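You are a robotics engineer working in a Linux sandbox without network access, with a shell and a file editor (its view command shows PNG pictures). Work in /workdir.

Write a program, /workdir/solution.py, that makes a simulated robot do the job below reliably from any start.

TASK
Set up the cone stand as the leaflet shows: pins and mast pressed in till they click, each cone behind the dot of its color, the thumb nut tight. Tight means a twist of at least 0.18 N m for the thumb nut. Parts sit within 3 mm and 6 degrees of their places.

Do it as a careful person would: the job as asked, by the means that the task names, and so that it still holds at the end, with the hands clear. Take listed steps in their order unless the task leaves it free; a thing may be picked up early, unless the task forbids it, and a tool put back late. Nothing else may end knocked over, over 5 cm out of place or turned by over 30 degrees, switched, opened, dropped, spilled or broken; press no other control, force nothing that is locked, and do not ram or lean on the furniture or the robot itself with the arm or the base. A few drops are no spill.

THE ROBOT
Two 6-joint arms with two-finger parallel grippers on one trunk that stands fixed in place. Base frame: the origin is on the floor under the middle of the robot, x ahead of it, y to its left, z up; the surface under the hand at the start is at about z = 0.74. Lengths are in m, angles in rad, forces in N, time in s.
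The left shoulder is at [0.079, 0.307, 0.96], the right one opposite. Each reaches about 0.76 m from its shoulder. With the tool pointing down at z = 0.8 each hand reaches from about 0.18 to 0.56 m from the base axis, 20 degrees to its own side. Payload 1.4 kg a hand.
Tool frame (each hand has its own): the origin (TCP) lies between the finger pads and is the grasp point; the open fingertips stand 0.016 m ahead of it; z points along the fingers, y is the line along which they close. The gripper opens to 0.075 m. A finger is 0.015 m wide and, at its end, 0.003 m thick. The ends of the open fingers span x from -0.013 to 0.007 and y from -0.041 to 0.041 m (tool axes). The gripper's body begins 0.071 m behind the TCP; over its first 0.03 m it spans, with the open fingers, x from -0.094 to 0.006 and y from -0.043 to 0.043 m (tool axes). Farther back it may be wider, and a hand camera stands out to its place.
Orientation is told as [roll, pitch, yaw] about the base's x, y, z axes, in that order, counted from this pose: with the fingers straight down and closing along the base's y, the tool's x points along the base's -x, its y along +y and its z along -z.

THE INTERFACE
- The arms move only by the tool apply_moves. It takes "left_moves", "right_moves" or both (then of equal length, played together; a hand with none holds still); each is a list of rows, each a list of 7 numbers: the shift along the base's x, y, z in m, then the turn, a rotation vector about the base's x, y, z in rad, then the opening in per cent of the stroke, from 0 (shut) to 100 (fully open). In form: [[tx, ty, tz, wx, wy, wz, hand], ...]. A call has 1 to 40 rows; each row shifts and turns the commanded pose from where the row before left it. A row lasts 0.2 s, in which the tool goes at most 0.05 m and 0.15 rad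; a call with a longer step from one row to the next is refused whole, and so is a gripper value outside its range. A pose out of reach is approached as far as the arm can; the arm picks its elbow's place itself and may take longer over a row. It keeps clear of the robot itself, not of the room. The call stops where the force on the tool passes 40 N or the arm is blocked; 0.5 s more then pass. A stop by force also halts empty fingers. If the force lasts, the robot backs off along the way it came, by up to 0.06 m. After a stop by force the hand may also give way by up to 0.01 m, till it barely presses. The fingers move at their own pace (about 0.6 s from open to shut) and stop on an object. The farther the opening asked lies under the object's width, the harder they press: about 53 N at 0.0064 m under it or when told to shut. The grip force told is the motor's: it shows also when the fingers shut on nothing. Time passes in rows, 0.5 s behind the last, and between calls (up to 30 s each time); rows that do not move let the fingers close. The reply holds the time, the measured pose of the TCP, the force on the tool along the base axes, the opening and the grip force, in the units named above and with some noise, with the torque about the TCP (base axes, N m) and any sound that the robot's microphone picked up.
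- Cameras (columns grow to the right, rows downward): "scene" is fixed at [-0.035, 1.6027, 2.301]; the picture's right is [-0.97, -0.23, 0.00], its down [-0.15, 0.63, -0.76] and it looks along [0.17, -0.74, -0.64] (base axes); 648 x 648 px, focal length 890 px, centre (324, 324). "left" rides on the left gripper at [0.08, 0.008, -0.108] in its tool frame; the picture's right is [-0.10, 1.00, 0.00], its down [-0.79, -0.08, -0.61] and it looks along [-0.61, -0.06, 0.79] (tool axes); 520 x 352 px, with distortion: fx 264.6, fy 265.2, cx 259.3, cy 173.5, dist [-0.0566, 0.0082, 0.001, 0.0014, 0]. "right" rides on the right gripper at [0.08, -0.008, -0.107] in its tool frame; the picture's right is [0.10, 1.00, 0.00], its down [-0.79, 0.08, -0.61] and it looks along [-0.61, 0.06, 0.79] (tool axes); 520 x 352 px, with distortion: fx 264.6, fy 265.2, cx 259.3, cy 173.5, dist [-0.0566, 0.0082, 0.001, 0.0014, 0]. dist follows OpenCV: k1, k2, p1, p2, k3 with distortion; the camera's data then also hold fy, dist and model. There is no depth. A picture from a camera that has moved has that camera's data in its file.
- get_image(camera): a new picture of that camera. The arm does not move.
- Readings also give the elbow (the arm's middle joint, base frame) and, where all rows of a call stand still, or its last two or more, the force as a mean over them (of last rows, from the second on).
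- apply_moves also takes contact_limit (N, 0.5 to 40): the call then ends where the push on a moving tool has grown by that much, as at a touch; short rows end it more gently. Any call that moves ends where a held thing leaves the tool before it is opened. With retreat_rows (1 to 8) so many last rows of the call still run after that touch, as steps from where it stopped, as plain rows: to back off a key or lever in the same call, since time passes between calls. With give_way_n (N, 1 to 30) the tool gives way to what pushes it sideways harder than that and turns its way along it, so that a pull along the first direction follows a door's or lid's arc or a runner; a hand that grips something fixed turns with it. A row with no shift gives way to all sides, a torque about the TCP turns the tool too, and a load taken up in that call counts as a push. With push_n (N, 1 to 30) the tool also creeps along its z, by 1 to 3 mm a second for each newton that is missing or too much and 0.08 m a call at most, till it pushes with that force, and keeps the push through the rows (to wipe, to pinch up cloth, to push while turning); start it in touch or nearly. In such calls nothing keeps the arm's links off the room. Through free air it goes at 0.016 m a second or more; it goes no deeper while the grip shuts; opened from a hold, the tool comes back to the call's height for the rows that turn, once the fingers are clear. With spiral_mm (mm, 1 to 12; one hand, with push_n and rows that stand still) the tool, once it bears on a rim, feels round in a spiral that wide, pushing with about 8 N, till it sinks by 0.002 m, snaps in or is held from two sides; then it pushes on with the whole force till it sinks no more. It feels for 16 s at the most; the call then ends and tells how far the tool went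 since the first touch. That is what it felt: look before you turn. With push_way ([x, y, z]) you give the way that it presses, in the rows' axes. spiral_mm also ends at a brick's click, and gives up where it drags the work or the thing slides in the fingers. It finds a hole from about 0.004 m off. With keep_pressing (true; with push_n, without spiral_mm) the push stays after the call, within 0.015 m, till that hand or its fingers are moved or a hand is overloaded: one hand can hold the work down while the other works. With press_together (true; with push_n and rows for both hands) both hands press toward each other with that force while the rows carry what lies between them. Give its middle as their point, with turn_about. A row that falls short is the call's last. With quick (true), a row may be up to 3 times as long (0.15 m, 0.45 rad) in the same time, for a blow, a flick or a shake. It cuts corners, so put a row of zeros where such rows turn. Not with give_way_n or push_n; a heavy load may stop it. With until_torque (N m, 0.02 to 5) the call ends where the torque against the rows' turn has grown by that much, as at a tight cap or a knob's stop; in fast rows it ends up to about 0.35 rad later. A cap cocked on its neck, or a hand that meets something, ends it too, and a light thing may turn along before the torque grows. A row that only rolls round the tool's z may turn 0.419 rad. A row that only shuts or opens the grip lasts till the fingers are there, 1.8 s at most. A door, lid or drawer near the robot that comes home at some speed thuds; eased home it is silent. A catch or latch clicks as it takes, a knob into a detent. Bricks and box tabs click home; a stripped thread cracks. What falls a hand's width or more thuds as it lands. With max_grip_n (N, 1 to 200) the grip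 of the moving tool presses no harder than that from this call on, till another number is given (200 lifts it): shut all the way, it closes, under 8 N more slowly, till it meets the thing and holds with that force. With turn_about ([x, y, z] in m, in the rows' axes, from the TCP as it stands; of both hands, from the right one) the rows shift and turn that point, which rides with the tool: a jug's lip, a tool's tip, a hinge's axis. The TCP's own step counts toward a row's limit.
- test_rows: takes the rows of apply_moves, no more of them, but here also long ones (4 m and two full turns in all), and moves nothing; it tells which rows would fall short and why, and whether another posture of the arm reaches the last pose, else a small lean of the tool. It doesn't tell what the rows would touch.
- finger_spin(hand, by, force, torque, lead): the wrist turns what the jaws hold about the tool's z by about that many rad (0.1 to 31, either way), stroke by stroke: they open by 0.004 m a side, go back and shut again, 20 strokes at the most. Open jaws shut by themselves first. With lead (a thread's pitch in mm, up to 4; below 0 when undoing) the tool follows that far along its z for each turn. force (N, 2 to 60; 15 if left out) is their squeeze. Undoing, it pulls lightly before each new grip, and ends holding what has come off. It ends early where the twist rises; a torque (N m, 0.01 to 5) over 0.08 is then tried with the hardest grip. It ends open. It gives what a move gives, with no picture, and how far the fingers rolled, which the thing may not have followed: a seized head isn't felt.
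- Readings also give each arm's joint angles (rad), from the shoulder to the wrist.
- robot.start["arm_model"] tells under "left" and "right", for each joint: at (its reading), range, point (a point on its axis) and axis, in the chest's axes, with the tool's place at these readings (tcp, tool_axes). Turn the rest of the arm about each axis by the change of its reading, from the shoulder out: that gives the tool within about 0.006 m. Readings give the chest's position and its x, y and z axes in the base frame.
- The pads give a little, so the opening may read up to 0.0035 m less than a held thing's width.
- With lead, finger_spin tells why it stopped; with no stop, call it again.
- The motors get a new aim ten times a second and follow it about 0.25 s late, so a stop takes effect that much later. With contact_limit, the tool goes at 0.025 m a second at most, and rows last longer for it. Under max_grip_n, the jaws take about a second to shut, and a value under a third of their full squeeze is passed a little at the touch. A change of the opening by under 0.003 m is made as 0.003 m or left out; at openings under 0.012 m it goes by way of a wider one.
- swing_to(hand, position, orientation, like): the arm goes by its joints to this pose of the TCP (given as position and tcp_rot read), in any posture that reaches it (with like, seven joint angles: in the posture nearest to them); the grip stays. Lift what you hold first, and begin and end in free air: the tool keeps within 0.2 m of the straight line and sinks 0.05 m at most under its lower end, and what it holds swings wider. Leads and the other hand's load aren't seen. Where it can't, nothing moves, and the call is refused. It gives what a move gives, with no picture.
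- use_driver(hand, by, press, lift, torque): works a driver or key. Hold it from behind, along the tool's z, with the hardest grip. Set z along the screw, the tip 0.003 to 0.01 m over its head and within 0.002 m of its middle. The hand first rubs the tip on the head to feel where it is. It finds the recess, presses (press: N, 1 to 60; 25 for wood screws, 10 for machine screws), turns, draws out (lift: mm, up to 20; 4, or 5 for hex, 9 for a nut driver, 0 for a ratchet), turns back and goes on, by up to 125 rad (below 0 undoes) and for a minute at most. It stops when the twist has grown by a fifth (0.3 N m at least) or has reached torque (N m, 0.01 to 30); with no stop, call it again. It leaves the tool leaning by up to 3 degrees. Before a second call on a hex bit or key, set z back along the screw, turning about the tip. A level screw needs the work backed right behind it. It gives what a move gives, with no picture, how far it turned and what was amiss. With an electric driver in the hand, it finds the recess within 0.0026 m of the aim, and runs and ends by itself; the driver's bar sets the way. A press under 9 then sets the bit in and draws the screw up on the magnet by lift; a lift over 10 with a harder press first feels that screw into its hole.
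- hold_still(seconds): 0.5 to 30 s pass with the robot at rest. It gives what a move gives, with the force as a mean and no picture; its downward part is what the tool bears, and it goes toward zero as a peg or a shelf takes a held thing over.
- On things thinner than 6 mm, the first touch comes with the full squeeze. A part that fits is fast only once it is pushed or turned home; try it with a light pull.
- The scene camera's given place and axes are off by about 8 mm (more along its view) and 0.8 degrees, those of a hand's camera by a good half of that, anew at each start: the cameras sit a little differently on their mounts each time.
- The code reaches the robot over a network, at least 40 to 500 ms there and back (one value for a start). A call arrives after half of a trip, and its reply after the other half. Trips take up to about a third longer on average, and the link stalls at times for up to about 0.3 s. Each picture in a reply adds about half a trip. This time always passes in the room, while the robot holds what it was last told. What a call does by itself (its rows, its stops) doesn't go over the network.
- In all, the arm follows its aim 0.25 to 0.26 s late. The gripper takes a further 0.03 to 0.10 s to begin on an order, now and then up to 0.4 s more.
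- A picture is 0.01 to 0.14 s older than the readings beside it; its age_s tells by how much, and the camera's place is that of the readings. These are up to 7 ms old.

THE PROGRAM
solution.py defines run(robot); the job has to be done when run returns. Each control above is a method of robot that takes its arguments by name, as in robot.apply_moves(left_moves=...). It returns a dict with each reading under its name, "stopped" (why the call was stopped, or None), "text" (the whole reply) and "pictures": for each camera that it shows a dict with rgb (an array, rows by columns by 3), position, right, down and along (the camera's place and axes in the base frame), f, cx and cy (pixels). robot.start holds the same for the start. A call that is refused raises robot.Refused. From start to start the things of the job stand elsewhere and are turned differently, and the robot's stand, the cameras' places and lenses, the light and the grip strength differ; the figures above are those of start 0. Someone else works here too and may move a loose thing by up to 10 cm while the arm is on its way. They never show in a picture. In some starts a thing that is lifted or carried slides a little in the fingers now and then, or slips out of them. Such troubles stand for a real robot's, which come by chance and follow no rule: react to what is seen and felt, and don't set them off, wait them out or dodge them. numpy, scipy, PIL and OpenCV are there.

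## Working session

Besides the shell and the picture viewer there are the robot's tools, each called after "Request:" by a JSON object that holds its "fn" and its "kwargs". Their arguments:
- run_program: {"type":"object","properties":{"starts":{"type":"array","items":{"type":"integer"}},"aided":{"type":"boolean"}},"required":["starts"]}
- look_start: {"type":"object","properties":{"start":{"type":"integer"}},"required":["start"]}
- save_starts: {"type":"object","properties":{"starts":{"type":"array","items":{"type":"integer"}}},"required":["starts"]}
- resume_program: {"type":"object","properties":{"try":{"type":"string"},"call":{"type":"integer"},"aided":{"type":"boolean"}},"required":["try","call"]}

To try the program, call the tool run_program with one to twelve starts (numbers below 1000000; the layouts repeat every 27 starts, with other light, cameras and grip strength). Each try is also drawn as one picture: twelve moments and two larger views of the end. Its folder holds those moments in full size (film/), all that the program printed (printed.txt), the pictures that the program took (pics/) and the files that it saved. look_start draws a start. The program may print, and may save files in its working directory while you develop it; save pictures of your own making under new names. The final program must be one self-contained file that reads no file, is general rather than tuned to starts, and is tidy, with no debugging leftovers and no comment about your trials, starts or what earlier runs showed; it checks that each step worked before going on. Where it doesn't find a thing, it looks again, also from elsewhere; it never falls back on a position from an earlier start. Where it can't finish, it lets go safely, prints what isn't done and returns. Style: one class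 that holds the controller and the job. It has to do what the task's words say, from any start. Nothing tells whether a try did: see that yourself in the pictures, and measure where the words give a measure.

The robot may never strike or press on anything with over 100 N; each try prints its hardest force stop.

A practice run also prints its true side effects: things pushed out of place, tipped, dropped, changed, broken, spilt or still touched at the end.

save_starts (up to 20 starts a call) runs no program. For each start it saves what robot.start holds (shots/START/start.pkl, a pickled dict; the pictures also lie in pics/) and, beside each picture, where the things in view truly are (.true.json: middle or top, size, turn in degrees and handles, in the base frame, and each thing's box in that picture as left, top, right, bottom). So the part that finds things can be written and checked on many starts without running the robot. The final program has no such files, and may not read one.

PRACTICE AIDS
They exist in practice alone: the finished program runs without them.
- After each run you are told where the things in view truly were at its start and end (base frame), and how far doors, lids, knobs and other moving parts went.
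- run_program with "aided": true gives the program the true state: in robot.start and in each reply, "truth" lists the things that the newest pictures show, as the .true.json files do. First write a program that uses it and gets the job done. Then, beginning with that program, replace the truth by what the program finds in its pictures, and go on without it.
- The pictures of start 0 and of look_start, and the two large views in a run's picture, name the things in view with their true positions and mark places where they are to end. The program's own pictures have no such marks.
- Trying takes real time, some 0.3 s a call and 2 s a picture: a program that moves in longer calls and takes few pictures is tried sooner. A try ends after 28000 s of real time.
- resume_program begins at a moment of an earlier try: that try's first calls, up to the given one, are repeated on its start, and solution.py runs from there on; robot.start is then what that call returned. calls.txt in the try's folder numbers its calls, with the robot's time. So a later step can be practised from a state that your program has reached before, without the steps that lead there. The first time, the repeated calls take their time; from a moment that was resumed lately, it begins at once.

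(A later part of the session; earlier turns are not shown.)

```bash
cd /workdir && sed -n 95,330p src/c_parts.py
```

```text
OUTLINES = {kind: silhouette(kind) for kind in SHAPES}
HULLS = {kind: np.vstack([piece_corners(*piece) for piece in SHAPES[kind]]) for kind in SHAPES}
BALLS = {kind: filling(kind) for kind in SHAPES}


class Part:
    """A thing of the job.  It lies loose, sits in a parent or is held by a hand."""

    def __init__(self, kind, colour=None, parent=None, seat=None):
        self.kind, self.colour, self.done = kind, colour, False
        self.frame, self.last = None, (0.4, 0.0, TABLE)    # no frame: it is lost
        self.parent, self.seat = parent, seat              # seat: its pose in the parent's frame
        self.place, self.moves, self.refits = None, 0, 0   # place: the one that it has gone into
        self.hand, self.grip = None, None                  # grip: its pose in the tool's frame
        self.hold, self.doubt = None, None                 # the grip without the arm's error, its covariance


def outline_of(part, sunk=None):
    """A part's outline without what is sunk in its parent."""
    sunk = SUNK.get((part.kind, part.parent and part.parent.kind), -1) * MM if sunk is None else sunk
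    return lambda eye: (lambda rows: rows[rows[:, 2] >= sunk])(OUTLINES[part.kind](eye))


def balls_at(frame, balls):
    return np.c_[carry(frame, balls[:, :3]), balls[:, 3]]


def blocks_of(part):
    if tilt_of(part.frame) > 40 * DEG:
        return [block(shift(x, y), 0, 0, radius, z - radius, z + radius)
                for x, y, z, radius in balls_at(part.frame, BALLS[part.kind])]
    blocks = []
    for half_x, half_y, radius, _, low, high in np.array(SHAPES[part.kind]) * MM:
        middle = part.frame @ shift(z=(low + high) / 2)
        rise = (high - low) / 2 + abs(middle[2, :2]) @ (half_x + radius, half_y + radius)
        blocks.append(block(middle, half_x, half_y, radius, middle[2, 3] - rise, middle[2, 3] + rise))
    return blocks


# ---------------------------------------------------------------------------------- finding

# Against the base's cream: log of red and of blue over green, tolerance, least and most green.
TINTS = {'dark': (-0.04, 0.12, 0.2, 0.0, 0.42), 'wood': (0.27, -0.12, 0.18, 0.1, 0.62),
         'teal': (-0.75, 0.1, 0.35, 0.2, 1.2), 'yellow': (0.24, -1.15, 0.55, 0.2, 1.0),
         'green': (-0.67, -0.44, 0.33, 0.15, 0.9), 'red': (1.15, 0.1, 0.6, 0.05, 0.6),
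         'blue': (-0.58, 0.6, 0.33, 0.1, 0.7)}
# For each kind: its tint, and the height, half x, half y and radius of its middle section (mm).
SECTIONS = {'holder': ('dark', 14, 0, 0, 20), 'nut': ('dark', 11, 0, 0, 11), 'cone': (None, 35, 0, 0, 22),
            'bar': ('teal', 15, 9, 120, 0), 'rack': ('wood', 16, 13, 113, 0)}
TRAY_HALF, CELL = 0.13, 0.004
CELLS = np.stack(np.meshgrid(np.arange(0.1, 0.86, CELL), np.arange(-0.76, 0.76, CELL), indexing='ij'), -1)


def tint_mask(shot, tint):
    red, blue, tolerance, least, most = TINTS[tint]
    r, g, b = np.moveaxis((shot.smooth + 1) / shot.hand.cream, 2, 0)
    near = np.hypot(np.log(r / g) - red, np.log(b / g) - blue) < tolerance
    return np.float32(near & (g > least) & (g < most))


def best_patches(layer, half_x, half_y, radius, yaws, count):
    """Poses on the table, best first, where a map of the cells shows a rounded rectangle."""
    size = int((math.hypot(half_x, half_y) + radius) / CELL) + 6
    x, y = np.mgrid[-size:size + 1, -size:size + 1] * CELL
    scores = []
    for yaw in yaws:
        out = np.hypot(np.maximum(abs(x * math.cos(yaw) + y * math.sin(yaw)) - half_x, 0),
                       np.maximum(abs(y * math.cos(yaw) - x * math.sin(yaw)) - half_y, 0)) - radius
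        inside, around = out <= 0, (out > 2 * CELL) & (out < 5 * CELL)
        scores.append(cv2.filter2D(np.float32(layer), -1, inside / inside.sum() - 0.6 * around / around.sum()))
    best, frames = np.max(scores, 0), []
    while len(frames) < count and best.max() > 0.25:
        i, j = np.unravel_index(best.argmax(), best.shape)
        frames.append(shift(*CELLS[i, j], TABLE + 4 * MM) @ spin(yaws[np.argmax([s[i, j] for s in scores])]))
        best[norm(CELLS - CELLS[i, j]) < 1.5 * (half_x + radius)] = 0
    return frames


def likely_places(views, kind, tint, count):
    """Upright poses, best first, where the views agree on a patch of the tint of the kind's size."""
    height, half_x, half_y, radius = np.array(SECTIONS[kind][1:]) * MM
    points = np.dstack([CELLS, np.full(CELLS.shape[:2], TABLE + height)])
    votes, sights = 0, 0
    for shot, hidden in views:
        pixels = project(shot, points)
        weight = in_view(shot, pixels, hidden) / norm(points - place_of(shot.camera)) ** 2
        votes, sights = votes + weight * sample(tint_mask(shot, tint), pixels), sights + weight
    return best_patches(votes / (sights + 0.3), half_x, half_y, radius, np.arange(-90, 90, 4 if half_y else 180) * DEG, count)


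def sight_of(shot, hidden, outline, frame):
    """How well an outline at a pose shows in a shot: its visible points times their share."""
    if carry(inverse(shot.camera), place_of(frame))[2] < 0.02:
        return 0.0
    seen = in_view(shot, trace(shot, frame, outline)[1], hidden)
    return seen.sum() * seen.mean()


def match(view, outline, frame, offsets, doubt):
    """Fits an outline in a view, starting at the best of the shifted poses."""
    start = best_shift([view], [frame], outline, offsets)
    return fit_outline(view, outline, start, doubt, (5, 4, 3, 2, 2))


def fuse(fits):
    """One pose from fits in several shots, whose cameras are each a little off."""
    fits = sorted(fits, key=lambda fit: -fit.share)
    best, information, pull = fits[0], 0, 0
    for fit in fits:
        if fit.share > 0.7 * best.share and norm(gap(best.frame, fit.frame)[:3]) < 0.02:
            lever = transport(inverse(fit.frame) @ fit.shot.camera)
            weight = np.linalg.inv(4 * fit.doubt + lever @ spread(*[0.002] * 3, *[0.01] * 3) @ lever.T)
            information, pull = information + weight, pull + weight @ gap(best.frame, fit.frame)
    return Record(frame=best.frame @ nudge(np.linalg.solve(information, pull)),
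                  share=np.mean([fit.share for fit in fits[:2]]))


def ground_colours(views):
    """The ground's brightness and warmth in each cell, as logarithms."""
    points = np.dstack([CELLS, np.full(CELLS.shape[:2], TRAY)])
    layers = []
    for shot, hidden in views:
        pixels = project(shot, points)
        red, green, blue = np.moveaxis(np.log((sample(shot.smooth, pixels) + 1) / shot.hand.cream), 2, 0)
        layers.append(np.ma.array([green, red - blue], mask=[~in_view(shot, pixels, hidden)] * 2))
    middle = np.ma.median(np.ma.stack(layers), 0)
    nearest = tuple(distance_transform_edt(np.ma.getmaskarray(middle[0]), return_indices=True)[1])
    return np.dstack([cv2.medianBlur(np.float32(layer.data[nearest]), 5) for layer in middle])


def ground_map(colours, base):
    """The trays' poses and, for each cell, whether it is bare table and whether it is in a tray."""
    around = carry(base, frame_lines(0 * UP, 0.095, 0.16, (20, 10))[:, :3])
    light, warmth = np.moveaxis(colours - np.median(on_map(colours, around), 0), 2, 0)
    trays = best_patches(warmth < -0.18, TRAY_HALF, TRAY_HALF, 0, np.arange(-30, 31) * DEG, 2)
    points = np.dstack([CELLS, np.zeros(CELLS.shape[:2])])
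    out = np.min([np.ones(light.shape)] + [abs(carry(inverse(tray), points)[..., :2]).max(-1) - TRAY_HALF
                                           for tray in trays], 0)
    alike, steps = np.exp(-(light / 0.4) ** 2 - (warmth / 0.1) ** 2), []
    for slope in np.linspace(-0.2, 0.2, 41):
        depth = CELLS[..., 0] + slope * CELLS[..., 1]
        for edge in np.arange(0.13, base[0, 3] - 0.04, CELL):
            band = (abs(depth - edge) < 4 * CELL) & (abs(CELLS[..., 1]) < 0.5) & (out > 0.01)
            steps.append(((alike[band] - 0.4) @ np.sign(depth[band] - edge), slope, edge))
    _, slope, edge = max(steps)
    bare = (abs(warmth) < 0.075) & (CELLS[..., 0] + slope * CELLS[..., 1] > edge) & (out > 0.008)
    return trays, bare, out < 0


def rim_blocks(tray):
    return [block(tray @ spin(k * math.pi / 2) @ shift(TRAY_HALF + 2 * MM), 2 * MM, TRAY_HALF, 0, TABLE, RIM)
            for k in range(4)]


def on_map(layer, points):
    index = np.clip(np.round((points[:, :2] - CELLS[0, 0]) / CELL), 0, np.array(layer.shape[:2]) - 1).astype(int)
    return layer[index[:, 0], index[:, 1]]


def clutter_blocks(known, behind):
    """Blocks along the rims of whatever hides the ground behind a line, such as the leaflet."""
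    unknown = cv2.morphologyEx(np.uint8(~known), cv2.MORPH_OPEN, np.ones((9, 9), np.uint8))
    inner = cv2.erode(unknown, np.ones((7, 7), np.uint8))
    rim = (inner > cv2.erode(inner, np.ones((13, 13), np.uint8))) & (CELLS[..., 0] > behind)
    return [block(shift(x, y), 0, 0, 0.02, TABLE, TABLE + 0.17) for x, y in CELLS[::6, ::6][rim[::6, ::6]]
            if math.hypot(x - 0.06, abs(y) - 0.3) < 0.8]


# ----------------------------------------------------------------------------------- grasps

def grip_spec(height, ahead, width, wide, lift, force, weight, leans, azimuths=range(0, 360, 15), turns=None):
    """How a kind is held.

    The pads' middle lies at a height on it and ahead of the TCP; the fingers open wide, close to
    its width and lift it (all in mm).  The first of the leans is the best.  The hand may face along
    the azimuths in its frame, and it fits its place at the turns (all in degrees).
    """
    return Record(height=height * MM, ahead=ahead * MM, width=width * MM, wide=wide * MM, lift=lift * MM,
                  force=force, weight=weight, leans=leans, azimuths=azimuths, turns=turns or azimuths)


GRIPS = {'pin': grip_spec(62, 0, 11.5, 38, 24, 60, 0.1, (25, 18, 32, 38, 44, 50)),
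         'holder': grip_spec(27, 0, 39, 54, 25, 30, 0.15, (12, 3, 20, 28, 35, 41, 46)),
         'cone': grip_spec(66, 0, 45, 66, 25, 20, 0.3, (15, 5, 23, 30, 36, 42, 48)),
         'mast': grip_spec(140, 0, 11.5, 38, 44, 60, 0.55, (18, 10, 25, 31, 37, 43, 49), range(0, 360, 90)),
         'bar': grip_spec(12, 9, 22, 36, 30, 40, 0.3, (15, 5, 23, 30, 35, 40, 44), (90, 270), (0, 180)),
         'nut': grip_spec(11.5, 9, 25, 42, 30, 28, 0.05, (20, 12, 26, 32, 38, 44)),
         'socket': grip_spec(17, 4, 30, 56, 0, 50, 0.0, (20, 10, 28, 35, 41, 47), (0,))}
HOVER = 0.012
# Where a part is tried, one after the other, against where it should fit: x, y (mm) and yaw (degrees).
PECKS = np.array([(0, 0, 0), (0, 0, 0), (0, 0, 0), (0.9, 0, 1.5), (-0.9, 0, -1.5), (0, 0.9, 3), (0, -0.9, -3),
                  (1.2, 1.2, 0), (-1.2, -1.2, 2), (1.2, -1.2, -2), (-1.2, 1.2, 0)]) * (MM, MM, DEG)


def plain_grip(part, lean):
    """An upright part's pose in the frame of a tool that holds it with a lean (degrees)."""
    spec = GRIPS[part.kind]
    return inverse(hand_pose(UP * spec.height, spec.azimuths[0] * DEG, lean * DEG) @ shift(z=-spec.ahead))


def between_pads(part, grip):
    """A part's pose in the tool's frame after the closing pads have squared and centred it."""
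    height = shift(z=GRIPS[part.kind].height)
    point, up = carry(grip, place_of(height)) * (1, 0, 1), unit(grip[:3, 2] * (1, 0, 1))
    across = unit(np.cross(up, grip[:3, 0]))
    if SHAPES[part.kind][0][0]:
        across = max((0, 1, 0), (0, -1, 0), np.cross(up, (0, 1, 0)), np.cross(up, (0, -1, 0)), key=across.dot)
    return pose(point, np.c_[np.cross(across, up), across, up]) @ inverse(height)


def new_place(kind, parent, seat, entry=0, free=0, deep=0, lookouts=0, slack=3, colour=None):
    """Where a part goes: a seat in its parent's frame, or in the robot's for no parent.

    Counted from its seat up, the part first meets its counterpart at entry, stops sliding freely at
    free, and is safely in below deep.  The other hand watches from so many lookouts while it is
    lined up to within the slack (all in mm).
    """
    return Record(kind=kind, parent=parent, seat=seat, entry=entry * MM, free=free * MM, deep=deep * MM,
                  lookouts=lookouts, slack=slack * MM, colour=colour)


def place_frame(place):
    return place.seat if place.parent is None else place.parent.frame @ place.seat
```

```bash
cd /workdir && sed -n 1,175p src/d_ctl.py
```

```text
# ------------------------------------------------------------------------------- controller

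TRUNK = [block(shift(0.08), 0.083, 0.46, 0.0, 0.78, 0.856), block(shift(-0.04), 0, 0, 0.07, 0.85, 1.6),
         *[block(shift(0.06, y), 0, 0, 0.06, 0.85, 1.0) for y in (-0.3, 0.3)]]
ROW_SHIFT, ROW_TURN = 0.038, 0.115
SIGHT = np.array([-math.sin(19 * DEG), 0, math.cos(19 * DEG)])   # past the fingers, tool axes
# Views from above as the left hand takes them: x, y, yaw and lean (degrees).
HIGH_VIEWS = [(0.37, 0.12, -15, 20), (0.30, 0.05, -80, 6), (0.30, 0.25, -70, 6), (0.30, 0.44, -65, 6),
              (0.40, 0.30, 0, 24), (0.36, 0.47, 15, 16), (0.30, 0.36, 75, 6), (0.30, 0.17, 60, 6)]
MORE_VIEWS = [(0.28, 0.30, 0, 2), (0.29, 0.10, -30, 3), (0.28, 0.52, 60, 8), (0.42, 0.2, 50, 20),
              (0.42, 0.42, -45, 20), (0.33, 0.0, -10, 14)]
GIVE = 0.35 * MM        # how far the readings sink for each newton that the hand presses with
ORDER = ('pin', 'holder', 'cone', 'mast', 'bar', 'nut')
PITCH, TIGHT = 1 * MM, 0.26
PULSE = np.array([0.35, 0.7, 1, 1, 1, 0.5, 0])       # shares of a push, one a row
ATTEMPTS = 6
TOOL_DOUBT = spread(*[1.2 * MM] * 3, *[0.004] * 3)   # what the calibration leaves open
LOOSE, INFL = 0.1, 2


class ConeStand:
    """Controls both arms and puts the stand together.  A step that fails raises RuntimeError."""

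    def __init__(self, robot):
        self.robot = robot
        self.state = np.zeros(39)     # the errors of both arms, then the base's x, y and yaw
        self.doubt = block_diag(arm_doubt(-1), arm_doubt(1), np.eye(3))
        self.hands = [Record(name=name, side=side, span=slice(18 * k, 18 * k + 18), order=100.0,
                             load=None, mount=None, sample=None, cream=None, lag=JOINT_LAG, sag=np.zeros(6))
                      for k, (name, side) in enumerate((('left', -1), ('right', 1)))]
        self.take_readings(robot.start)
        for hand in self.hands:
            hand.aim = hand.read
            hand.mount = inverse(hand.read) @ self.given_camera(robot.start['pictures'][hand.name])
        self.colours = None           # of the base's dots from left to right, once it is found
        self.base, self.rack = Part('base'), Part('rack')
        self.socket = Part('socket', parent=self.base, seat=pose(SOCKET * (1, 1, 0) + UP * BASE_TOP))
        self.mast = Part('mast', parent=self.rack, seat=RACK_SEATS['mast'][0])
        self.bar, self.nut = Part('bar'), Part('nut')
        self.parts = [self.base, self.socket, self.rack, Part('block', parent=self.rack, seat=self.mast.seat),
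                      *[Part('pin', parent=self.rack, seat=seat) for seat in RACK_SEATS['pin']],
                      self.mast, *[Part('cone', colour) for colour in SPOTS if colour != 'dark'], self.bar,
                      *[Part('holder') for _ in range(4)], self.nut]
        self.ceiling = TABLE + 0.2    # all that is not yet surveyed is taken to be lower than this
        self.bare = self.tray = None  # maps of the ground
        self.clutter, self.rims = [], []
        self.places = []
        self.clicked, self.stops, self.pulls = False, 0, 0

    def note(self, *words):
        pass

    # ---- readings and commands

    def take_readings(self, reply):
        for hand in self.hands:
            rotation = Rotation.from_euler('xyz', reply[hand.name + '_tcp_rot']).as_matrix()
            hand.read = pose(reply[hand.name + '_position'], rotation @ FINGERS_DOWN)
            hand.q = np.delete(reply[hand.name + '_joint angles'], 2)
            hand.opening = reply[hand.name + '_opening']
            hand.force = np.array(reply[hand.name + '_ft_force'])
            hand.torque = np.array(reply[hand.name + '_ft_torque'])

    @staticmethod
    def given_camera(picture):
        axes = np.c_[picture['right'], picture['down'], picture['along']]
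        return pose(picture['position'], Rotation.from_matrix(axes).as_matrix())

    def other(self, hand):
        return self.hands[hand is self.hands[0]]

    def tool(self, hand, q=None):
        """The tool's true pose, now or at given joint readings."""
        return true_tool(hand.side, self.state[hand.span], hand.q if q is None else q)

    def joints(self, hand, tool):
        return read_joints(hand.side, self.state[hand.span], tool)

    def joints_for(self, hand, tool):
        q = self.joints(hand, tool)
        if joint_room(q) < -0.035:
            raise RuntimeError(f'a pose is out of the {hand.name} arm\'s reach')
        return q

    def send(self, hand, path, quick=False):
        """Commands a row for each set of joint angles, or more where the step would be too long.

        Returns why the arm was stopped, or None.
        """
        aims = [hand.aim]
        for q in path:
            step = gap(aims[-1], forward(hand.side, np.clip(q, JOINT_LOW + 0.003, JOINT_HIGH - 0.003))[0])
            count = int(max(norm(step[:3]) / 0.049, norm(step[3:]) / 0.148) / (3 if quick else 1)) + 1
            aims += [aims[-1] @ nudge(step * (k + 1) / count) for k in range(count)]
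        rows = [[*(place_of(b) - place_of(a)).tolist(), *turn_of(b @ inverse(a)).tolist(), float(hand.order)]
                for a, b in zip(aims, aims[1:])]
        for first in range(0, len(rows), 40):
            stop = self.apply(hand, rows[first:first + 40], aims[min(first + 40, len(rows))], quick=quick)
            if stop:
                return stop
        return None

    def apply(self, hand, rows, aim, **options):
        """Plays rows, and returns why they were stopped or None.  A stop resets both arms' aims."""
        reply = self.robot.apply_moves(**{hand.name + '_moves': rows}, **options)
        self.take_readings(reply)
        self.listen(reply)
        stops = max([self.stops, *map(int, re.findall(r'stops so far: (\d+)', reply['text']))])
        short = 'out of reach' in reply['text']
        hand.aim = hand.read if short else aim
        if reply['stopped'] or stops > self.stops:
            for each in self.hands:
                each.aim = each.read
        self.stops = stops
        return reply['stopped'] or ('out of reach' if short else None)

    def listen(self, reply):
        """Keeps track of whether a part has clicked in, and not popped out again."""
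        for row in reply['text'].split('\n'):
            for sound in re.findall('snap|click|pop', row) if row.startswith('heard') else ():
                self.clicked = sound != 'pop'

    def stay(self, hand, rows=1, **options):
        self.apply(hand, [[0.0] * 6 + [float(hand.order)]] * rows, hand.aim, **options)

    def open_to(self, hand, width):
        hand.order = 100 * min(1.0, width / STROKE)
        self.stay(hand)

    def shut(self, hand, force):
        hand.order = 0.0
        self.stay(hand, 3, max_grip_n=force)

    def aimed_joints(self, hand):
        q = backward(hand.side, hand.aim)
        return hand.q if q is None else q

    def leg(self, hand, start, end, pace=1.0):
        """Joint angles, one set a row, along a straight line in joint space."""
        frames = [forward(hand.side, q)[0] for q in np.linspace(start, end, 9)]
        steps = np.array([gap(a, b) for a, b in zip(frames, frames[1:])])
        rows = 8 * max(norm(steps[:, :3]).max() / ROW_SHIFT, norm(steps[:, 3:]).max() / ROW_TURN)
        return list(np.linspace(start, end, int(rows / pace) + 2)[1:])

    def straight(self, hand, start, end, step):
        """Joint angles, one set a row, along a straight line of the tool."""
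        move, twist = place_of(end) - place_of(start), turn_of(end @ inverse(start))
        count = int(max(norm(move) / step, norm(twist) / (3 * step))) + 1
        return [self.joints_for(hand, pose(place_of(start) + share * move, turn(share * twist) @ start[:3, :3]))
                for share in np.linspace(0, 1, count + 1)[1:]]

    def droop(self, hand, q):
        """How far the joints hang behind their command, by the arm's own sag and by its load."""
        if hand.load is None:
            return hand.sag
        return hand.sag + lead_for(hand.side, q, place_of(forward(hand.side, q)[0]), UP * GRIPS[hand.load.kind].weight)

    def follow(self, hand, path, pushes=None, quick=False):
        """Takes the joints along a path, with the command ahead of them by their lag and their droop.

        Both are learnt in free air.  In touch with something, pushes gives each row's further lead.
        """
        lead, aims = np.clip(self.aimed_joints(hand) - hand.q - self.droop(hand, hand.q), -hand.lag, hand.lag), []
        for before, q in zip([hand.q] + path, path):
            lead = np.clip(lead + 8 * (q - before), -hand.lag, hand.lag)
            aims.append(q + lead + self.droop(hand, q))
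        distance = norm(path[-1] - hand.q)
        stop = self.send(hand, aims if pushes is None else np.add(aims, pushes), quick)
        self.check_hold(hand)
        if pushes is None:
            if stop:
                raise RuntimeError(f'the {hand.name} arm was stopped ({stop})')
            miss = np.clip(path[-1] - hand.q, -0.03, 0.03) * (abs(lead) == hand.lag)
            hand.sag = hand.sag + (0.7 if distance > 0.4 else 0.5) * miss
```

```bash
cd /workdir && cat src/e_see.py src/f_plan.py
```

```text
    # ---- finding the parts

    def survey(self):
        """Calibrates both arms, maps the ground and finds all parts."""
        for hand in self.hands:
            self.slide(hand, shift(z=1.01 - self.tool(hand)[2, 3]) @ self.tool(hand), 0.03)
        shots = []
        for hand in self.hands:
            self.seek_base(hand)
            shots += self.calibrate(hand, (0.36, 0.42, 0.48), 3)
            for view in HIGH_VIEWS:
                shots.append(self.high_view(hand, *view))
                self.see_base(shots[-1])
        self.study(shots)
        self.find_lost()
        self.places, self.ceiling = self.all_places(), TRAY
        for hand in self.hands[::-1]:
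            self.park(self.other(hand))
            self.calibrate(hand, (0.2, 0.25), 3)

    def study(self, shots):
        for shot in shots:
            self.mark_gripper(shot)
        for part in self.lost():
            self.identify(part, shots)
        colours = ground_colours([(shot, self.masked(shot)) for shot in shots])
        trays, self.bare, self.tray = ground_map(colours, self.base.frame)
        self.rims = [floor(TABLE - 0.01)] + [rim for tray in trays for rim in rim_blocks(tray)]
        self.clutter = clutter_blocks(self.bare | self.tray, self.base.frame[0, 3] + 0.12)

    def lost(self):
        return [part for part in self.parts if part.frame is None and part.parent is None]

    def find_lost(self):
        """Looks from above for the parts whose places are not known, nearest views first."""
        if not self.lost():
            return
        near, shots = self.lost()[0].last, []

        def distance(hand, view):
            x, y, yaw, lean = view
            ahead = 0.35 * math.tan((lean + 19) * DEG) - 0.1
            return math.hypot(x + ahead * math.cos(yaw * DEG) - near[0],
                              y + ahead * math.sin(yaw * DEG) + hand.side * near[1])

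        for hand, view in sorted(itertools.product(self.hands, HIGH_VIEWS + MORE_VIEWS),
                                 key=lambda pair: distance(*pair))[:16]:
            self.park(self.other(hand))
            shots.append(self.high_view(hand, *view))
            if len(shots) % 2 == 0:
                for part in self.lost():
                    self.identify(part, shots[-6:])
                if not self.lost():
                    return
        raise RuntimeError(f'the {self.lost()[0].kind} is not found')

    def identify(self, part, shots):
        """Searches the whole table in some shots for a lost part."""
        views, best, last = [(shot, self.masked(shot)) for shot in shots], None, part.last
        for frame in likely_places(views, part.kind, part.colour or SECTIONS[part.kind][0], 4):
            part.frame = frame
            fit = self.fit_resting(part, shots, 0.012)
            if fit is not None and (best is None or fit.share > best.share):
                best = fit
                if fit.share > 0.75:
                    break
        part.frame, part.last = None, last
        if best is not None and best.share > 0.5:
            self.put(part, best.frame)

    def fit_resting(self, part, shots, reach):
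        """Fits a part that is not held in its three best shots; None if none shows enough of it."""
        outline = outline_of(part)
        views = [(shot, self.masked(shot, part)) for shot in shots]
        sights = [sight_of(*view, outline, part.frame) for view in views]
        views = [views[k] for k in np.argsort(sights)[-3:] if sights[k] > max(12, 0.3 * max(sights))]
        if not views:
            return None
        tilt = 0.15 if part.parent is None and part.kind in ('holder', 'bar', 'nut') else 0.015
        middle = shift(z=SHAPES[part.kind][-1][-1] * MM / 2)
        starts = [part.frame @ middle @ pose(rotation=turn((0, roll, 0))) @ inverse(middle)
                  for roll in ((0, -0.4, 0.4) if part.kind == 'bar' and part.parent is None else (0,))]
        offsets = grid(max(0.7 * MM, reach / 10), reach, reach, 0)
        doubt = spread(0.005, 0.005, 0.003, tilt, tilt, 0.06 if part.parent is None else 0.002)
        return max((fuse([match(view, outline, start, offsets, doubt) for view in views]) for start in starts),
                   key=lambda fit: fit.share)

    def relocate(self, part, shot, reach):
        """Refits a part near where it was, and tells whether it is there; None if it is hidden."""
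        fit = self.fit_resting(part, [shot], reach)
        if fit is None:
            return None
        if fit.share > 0.45 and not part.place:
            if part.parent is self.rack:
                part.seat = inverse(part.parent.frame) @ fit.frame
            self.put(part, fit.frame)
        return bool(fit.share > 0.45)

    def check_surroundings(self, shot):
        """Raises if a loose part that should show in a shot has been moved."""
        moved = []
        for part in self.parts:
            if part.kind not in SECTIONS or part.frame is None or part.parent or part.hand:
                continue
            if not 0.03 < carry(inverse(shot.camera), place_of(part.frame))[2] < 0.35:
                continue
            _, pixels, normals, _ = trace(shot, part.frame, outline_of(part))
            pixels = pixels - 5 * normals
            seen = in_view(shot, pixels, self.masked(shot, part))
            if seen.sum() > 25 and seen.mean() > 0.4:
                tinted = sample(tint_mask(shot, part.colour or SECTIONS[part.kind][0]), pixels)[seen].mean()
                if tinted < 0.35 and not self.relocate(part, shot, 0.012):
                    moved.append(part)
        for part in moved:
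            self.forget(part)
        if moved:
            raise RuntimeError(f'the {moved[0].kind} has been moved')

    # ---- measuring a held part

    def landmarks(self, shot, subject, lever):
        """Sights of the base and of the other parts fixed to it; lever(frame) gives their levers."""
        sights = [sighting(shot, self.masked(shot), base_outline, self.base.frame, lever(self.base.frame))]
        done = [part for part in self.parts if part.done]
        for part in done:
            covered = any(other.kind == 'cone' and norm(other.frame[:2, 3] - part.frame[:2, 3]) < 0.01 for other in done)
            if part.kind in ('pin', 'mast', 'bar') and part is not subject and not covered:
                sights.append(sighting(shot, self.masked(shot, part), outline_of(part), part.frame, lever(part.frame)))
        return [sight for sight in sights if sight_of(shot, sight.hidden, sight.outline, sight.frame) > 1]

    def fit_against_stand(self, part, frame, doubt, shots, outline):
        """Fits a part along with the stand in some shots, whose cameras are each a little off.

        The unknowns are six-vectors: the part's move, then each shot's tool's error.  A held part
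        shares the error of the last shot, which is its own hand's.
        """
        count, tools = len(shots), [self.tool(shot.hand, shot.q) for shot in shots]

        def lever(index, at, by):
            return np.kron(np.eye(count + 1)[index], transport(inverse(at) @ by))

        own = lever(0, frame, frame)
        whole = own + lever(count, frame, tools[-1]) if part.hand else own
        sights, marks = [], []
        for k, (shot, tool) in enumerate(zip(shots, tools), 1):
            hidden = shot.hidden if shot.hand is part.hand else self.masked(shot, part)
            sights.append(sighting(shot, hidden, outline, frame, whole - lever(k, frame, tool)))
            marks += self.landmarks(shot, part, lambda at: -lever(k, at, tool))
        step, after = adjust(sights + marks, block_diag(doubt, *[TOOL_DOUBT] * count))
        return Record(frame=frame @ nudge(whole @ step), step=step[:6], doubt=after[:6, :6], marks=marks,
                      shares=[sight.share for sight in sights if sight.count > 12] or [0.0])

    def fit_held(self, part, shots, outline):
        """Fits a held part.  If it does not show where it was held, it is sought as having slid or turned."""
        tool, lever = self.tool(part.hand), transport(inverse(part.hold))
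        roll, pitch = (0.01, 0.03) if part.kind in ('pin', 'mast') else (0.04, 0.05)
        loose = lever @ spread(0.002, 0.001, 0.003, roll, pitch, roll) @ lever.T
        start = tool @ part.hold
        fit = self.fit_against_stand(part, start, loose if part.doubt is None else part.doubt + LOOSE * loose, shots, outline)
        if min(fit.shares) < 0.8:
            frames = [tool @ pose(rotation=turn((0, angle * DEG, 0))) @ part.hold for angle in range(-24, 25, 2)]
            axis = fit.frame[:3, 2]
            offsets = grid(MM, 0.006, 0.012) @ np.array([np.cross(tool[:3, 1], axis), 1.5 * axis])
            views = [(shot, shot.hidden if shot.hand is part.hand else self.masked(shot, part)) for shot in shots]
            slid = best_shift(views, frames, outline, offsets)
            wide = self.fit_against_stand(part, slid, loose, shots, outline)
            self.note('   wide', np.round(fit.shares, 2).tolist(), np.round(wide.shares, 2).tolist(), gap(fit.frame, wide.frame) * ((1000,) * 3 + (57,) * 3))
            if np.mean(wide.shares) > np.mean(fit.shares) + 0.1:
                fit, start = wide, slid
        if max(fit.shares) > 0.6:
            part.hold = inverse(tool) @ start @ nudge(fit.step)
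            part.doubt = INFL * fit.doubt if len(shots) > 1 else part.doubt
        return fit

    def measure(self, part, place=None, lookouts=(), most=1):
        """Measures a held part against its place, with its own camera and from the nearest lookouts."""
        hand, witness, shots, sunk = part.hand, self.other(part.hand), [], -1
        for lookout in sorted(lookouts, key=lambda tool: norm(gap(self.tool(witness), tool)))[:most]:
            if norm(gap(self.tool(witness), lookout)[:3]) > 0.02:
                self.travel(witness, lookout)
            shots.append(self.look(witness))
        self.check_hold(hand)
        shots.append(self.look(hand))
        if place is not None and place.parent is not None:
            for shot in shots:
                self.see_base(shot)
            for shot in shots:
                self.mark_gripper(shot)
            if part.kind in RACK_SEATS:
                sunk = place.entry - self.height(part, place)
        part.frame = self.tool(hand) @ part.grip
        fit = self.fit_held(part, shots, outline_of(part, sunk))
        count, hits = sum(mark.count for mark in fit.marks), sum(mark.hits for mark in fit.marks)
        self.note('measure', part.kind, np.round(fit.shares, 2).tolist(), f'marks {hits}/{count}', 'grip', gap(part.frame, fit.frame) * ((1000,) * 3 + (57,) * 3))
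        if place is not None and place.parent is not None and count > 60 and hits < 0.4 * count:
            raise RuntimeError('the stand does not show where it was')
        if max(fit.shares) < 0.4:
            raise RuntimeError(f'the {part.kind} does not show in the fingers')
        part.frame, part.grip = fit.frame, inverse(self.tool(hand)) @ fit.frame

    def lookouts(self, part, place, seated):
        """Poses for the other hand from which its camera sees a held part, its place and the base."""
        if not place.lookouts:
            return []
        hand, witness = part.hand, self.other(part.hand)
        meeting = carry(place_frame(place), UP * place.entry)
        target = meeting - UP * min(0.08, 0.45 * max(0.0, meeting[2] - TABLE - 0.09))
        hover = self.joints_for(hand, shift(z=place.entry + 3 * MM) @ seated)
        arm = [hand.q, hover] + [self.joints_for(hand, tool) for tool in (seated, seated @ shift(z=-0.05))]
        blocks = self.part_blocks([self.base, self.socket, place.parent, self.mast])
        balls, options = self.balls(hand, hover, load=part is self.bar), []
        wanted = carry(self.base.frame, BASE_EDGES[:, :3]), carry(self.tool(hand, hover) @ part.grip, HULLS[part.kind])
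        self.open_to(witness, STROKE)
        for tool in self.view_poses(witness, target, (0.19, 0.23, 0.27, 0.32, 0.38), (5, 17, 28, 38, 46),
                                    range(-90, 91, 10), arm):
            eye = place_of(tool @ witness.mount)
            ray = np.c_[np.linspace(target, eye, 36)[2:29], np.zeros(27)]
            if min(clearance(ray, blocks), apart(ray, balls)) > 0.004:
                way, shown = unit(eye - meeting), sum(self.share_shown(witness, tool, points) for points in wanted)
                options.append(Record(tool=tool, way=way, cost=norm(eye - meeting) + 0.3 * way[2] - 0.2 * shown))
        own = [unit(carry(self.tool(hand, hover), place_of(hand.mount)) - meeting)] * (place.lookouts == 1)

        def worth(chosen):
            ways = itertools.combinations(own + [option.way for option in chosen], 2)
            return min([0.8] + [norm(np.cross(a, b)) for a, b in ways]) - sum(option.cost for option in chosen)

        while True:
            best = max(itertools.combinations(options, min(place.lookouts, len(options))), key=worth)
            barred = [option.way for option in best
                      if self.route(witness, witness.q, self.joints(witness, option.tool)) is None]
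            if not barred:
                return [option.tool for option in best]
            options = [option for option in options if norm(option.way - barred[0]) > 0.1]

    # ---- planning a grasp

    def grasp_pose(self, part, way):
        """The tool's pose for taking a part.

        A way gives the hand's azimuth in the part's frame, its lean, its roll, and the share of the
        part's tilt that it follows.
        """
        spec, tipped = GRIPS[part.kind], np.cross(UP, part.frame[:3, 2])
        level = turn(-unit(tipped) * tilt_of(part.frame) * (1 - way.follow * (tilt_of(part.frame) > 5 * DEG)))
        frame = pose(carry(part.frame, UP * spec.height), level @ part.frame[:3, :3])
        tool = (frame @ spin(way.azimuth) @ pose(rotation=turn((way.roll, 0, 0)))
                @ hand_pose((0, 0, 0), 0, way.lean) @ shift(z=-spec.ahead))
        tips = balls_at(tool, hand_balls(spec.wide)[:FINGER_BALLS])
        return pose(frame[:3, 2] * max(0.0, TABLE + 2 * MM - (tips[:, 2] - tips[:, 3]).min())) @ tool

    def ease(self, hand, tools, opening, others, own, least=0.15):
        """Up to 1: how much room the joints and the hand have at all of some poses; 0 if too little.

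        Only the gripper's body has to keep clear of the blocks called own.
        """
        poses = []
        for tool in tools:
            poses.append(self.joints(hand, tool))
            if joint_room(poses[-1]) < 0.25 * least:
                return 0.0
        worst = 1.0
        for q in poses:
            balls = self.balls(hand, q, opening, False)
            worst = min(worst, joint_room(q) / 0.2, clearance(balls, others) / 0.015,
                        clearance(balls[FINGER_BALLS:], own) / 0.015)
            if worst < least:
                return 0.0
        return worst * (1 - 0.04 * abs(poses[0][5]) - 0.1 * abs(poses[0][4] - math.pi / 2))

    def surroundings(self, part, place=None):
        """The blocks of other things, and those of a part and of what it sits in or goes into."""
        parent = part.parent if place is None else place.parent
        spot = (part.frame if place is None else place_frame(place))[:2, 3]
        near = [p for p in self.parts if p is part or p.frame is not None and parent is not None and (
            p is self.base is parent or p.kind != 'rack' and norm(p.frame[:2, 3] - spot) < 0.01)]
        own = [piece for p in near if p is not part or place is None for piece in blocks_of(p)]
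        return np.array(self.blocks(near)), np.array([floor(TRAY - 0.004)] + own)

    def taking(self, hand, part, way, others, own, least=0.15):
        spec, tool = GRIPS[part.kind], self.grasp_pose(part, way)
        tools = [tool, shift(z=spec.lift) @ tool, tool @ shift(z=-0.045), tool @ shift(z=-0.09)]
        ease = self.ease(hand, tools, spec.wide, others, own, least)
        if ease > 0 and tool[2, 3] < RIM + 0.04:
            tips = np.vstack([balls_at(tool, hand_balls(width)[:FINGER_BALLS]) for width in (spec.wide, spec.width)])
            ease *= np.clip(0.6 + clearance(tips, self.rims) / 0.01, 0.25, 1)
        return ease

    def takings(self, part):
        """For each hand's name and lean: the ease of the best way to take a part, and that way."""
        spec, blocks, found = GRIPS[part.kind], self.surroundings(part), {}
        fits = [(1, 0)] + [(0.5, 0), (0, 0)] * (tilt_of(part.frame) > 5 * DEG)
        fits += [(1, roll) for roll in (-9, 9, -17, 17) if part.parent is None]
        for hand, lean in itertools.product(self.hands, spec.leans):
            best = 0.0, None
            for follow, roll in fits:
                worth = 1 - (abs(roll) + (1 - follow) * tilt_of(part.frame) / DEG) / 30
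                for azimuth in spec.azimuths if worth > best[0] else ():
                    way = Record(azimuth=azimuth * DEG, lean=lean * DEG, follow=follow, roll=roll * DEG)
                    best = max(best, (worth * self.taking(hand, part, way, *blocks), way), key=lambda pair: pair[0])
            found[hand.name, lean] = best
        return found

    def settings(self, hand, part, grip, place):
        """The ease of setting a part down at a place, for each turn about the place's z."""
        spec, blocks, eases = GRIPS[part.kind], self.surroundings(part, place), {}
        for angle in spec.turns:
            tool = place_frame(place) @ spin(angle * DEG) @ inverse(grip)
            tools = [tool, shift(z=place.entry + HOVER) @ tool, tool @ shift(z=-0.05)]
            eases[angle] = self.ease(hand, tools, spec.width + 0.014, *blocks)
        return eases

    @staticmethod
    def widest_stroke(eases):
        """The longest run of turns (degrees, lowest and highest) that are all easy."""
        runs = [list(run) for easy, run in itertools.groupby(range(-360, 360, 15), lambda a: eases[a % 360] > 0.35)
                if easy]
        longest = max(runs, key=len, default=[0])
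        return longest[0], longest[-1]

    def leavings(self, part, place):
        """For each hand's name and lean: the ease of the best way to set a part down at a place."""
        return {(hand.name, lean): max(self.settings(hand, part, plain_grip(part, lean), place).values())
                for hand, lean in itertools.product(self.hands, GRIPS[part.kind].leans)}

    def softness(self, hand, tool, point):
        """How far the command has to lead for each newton that a point is pressed down with."""
        q = self.joints_for(hand, tool)
        pressing = q + lead_for(hand.side, q, point, -UP)
        return norm(place_of(forward(hand.side, pressing)[0]) - place_of(forward(hand.side, q)[0]))

    def firm_plan(self, part):
        """The grasp of a part in its place that presses it best, or turns it farthest at a stroke."""
        plans = []
        for (name, lean), (ease, way) in self.takings(part).items():
            hand = self.hands[name == 'right']
            if ease > 0 and part is self.nut:
                low, high = self.widest_stroke(self.settings(hand, part, plain_grip(part, lean), part.place))
                middle = Record(azimuth=(low + high) / 2 * DEG, lean=lean * DEG, follow=1, roll=0)
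                way = middle if self.taking(hand, part, middle, *self.surroundings(part)) else way
                ease = min(ease, 0.5) * min(high - low, 165) / 165 * (1 - 0.005 * lean)
            elif ease > 0:
                ease = min(ease, 0.5) * MM / self.softness(hand, self.grasp_pose(part, way), place_of(part.frame))
            plans.append(Record(part=part, hand=hand, way=way, ease=ease))
        best = max(plans, key=lambda plan: plan.ease)
        if best.ease == 0:
            raise RuntimeError(f'there is no way to fasten the {part.kind}')
        return best

    def pair_up(self, part, place, takings, leavings):
        """The best plan that takes a part to a place; its ease is 0 if there is none."""
        def ease(key):
            return min(takings[key][0], leavings[key]) * (1 - 0.012 * abs(key[1] - GRIPS[part.kind].leans[0]))

        key = max(takings, key=ease)
        return Record(part=part, place=place, hand=self.hands[key[0] == 'right'], way=takings[key][1], ease=ease(key))

    def next_plan(self, parts, places):
        """Shares places out among parts and chooses what to do first: far places before near ones."""
        takings = [self.takings(part) for part in parts]
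        leavings = [self.leavings(parts[0], place) for place in places]
        table = [[self.pair_up(part, place, taking, leaving) for place, leaving in zip(places, leavings)]
                 for part, taking in zip(parts, takings)]
        choices = [[row[k] for row, k in zip(table, order)] for order in itertools.permutations(range(len(places)))]
        plans = max((plans for plans in choices if all(p.part.colour == p.place.colour for p in plans)),
                    key=lambda plans: sum(math.log(plan.ease + 0.01) for plan in plans))
        return max(plans, key=lambda plan: (
            min(plan.ease, 0.4), round(norm(place_of(place_frame(plan.place)) - shoulder(plan.hand.side)), 2),
            plan.ease))

    def spare_places(self, part, keep_out=()):
        """Places on free, level ground where a part can be set down, the best first."""
        half_x, half_y, radius = np.array(SHAPES[part.kind][0][:3]) * MM
        reach = [int(size / CELL) * 2 + 1 for size in (half_x + radius + 0.008, 0.8 * half_y + radius + 0.008)]
        blocks, spots = np.array(self.clutter + self.part_blocks([part]) + list(keep_out)), []
        for ground, height in ((self.bare, TABLE), (self.tray, TRAY)):
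            level = cv2.erode(np.uint8(ground), np.ones(reach, np.uint8))[::3, ::3] > 0
            for x, y in CELLS[::3, ::3][level]:
                away = math.hypot(x - 0.06, abs(y) - 0.3)
                if 0.24 < away < 0.55:
                    room = clearance(balls_at(shift(x, y, height), BALLS[part.kind]), blocks)
                    if room > 0.012:
                        spots.append((abs(away - 0.36) + 0.25 * abs(y) + 0.2 * norm(part.frame[:2, 3] - (x, y))
                                      - 4 * min(room, 0.045), x, y, height))
        chosen = []
        for _, *spot in sorted(spots):
            if len(chosen) < 20 and all(norm(np.subtract(spot, other)) > 0.045 for other in chosen):
                chosen.append(spot)
        return [new_place(part.kind, None, shift(*spot)) for spot in chosen]

    def spare_place(self, part):
        """Where a held part can be put down for now."""
        for place in self.spare_places(part):
            if max(self.settings(part.hand, part, part.grip, place).values()) > 0:
                return place
        raise RuntimeError(f'there is no place to put the {part.kind} down')

    def spare_plan(self, part, places, keep_out=()):
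        """A plan that sets a part down on the ground, from where it can reach one of its places; or None."""
        takings, onward = self.takings(part), [self.leavings(part, place) for place in places]
        origin, best = part.frame, None
        for place in self.spare_places(part, keep_out) if part.kind not in RACK_SEATS else ():
            plan = self.pair_up(part, place, takings, self.leavings(part, place))
            if plan.ease > (best.ease if best else 0) and places:
                part.frame = place.seat
                again = self.takings(part)
                plan.ease = min(plan.ease, max(self.pair_up(part, None, again, leaving).ease for leaving in onward))
                part.frame = origin
            if best is None or plan.ease > best.ease:
                best = plan
            if best.ease > 0.55:
                break
        return best if best and best.ease > 0 else None
```

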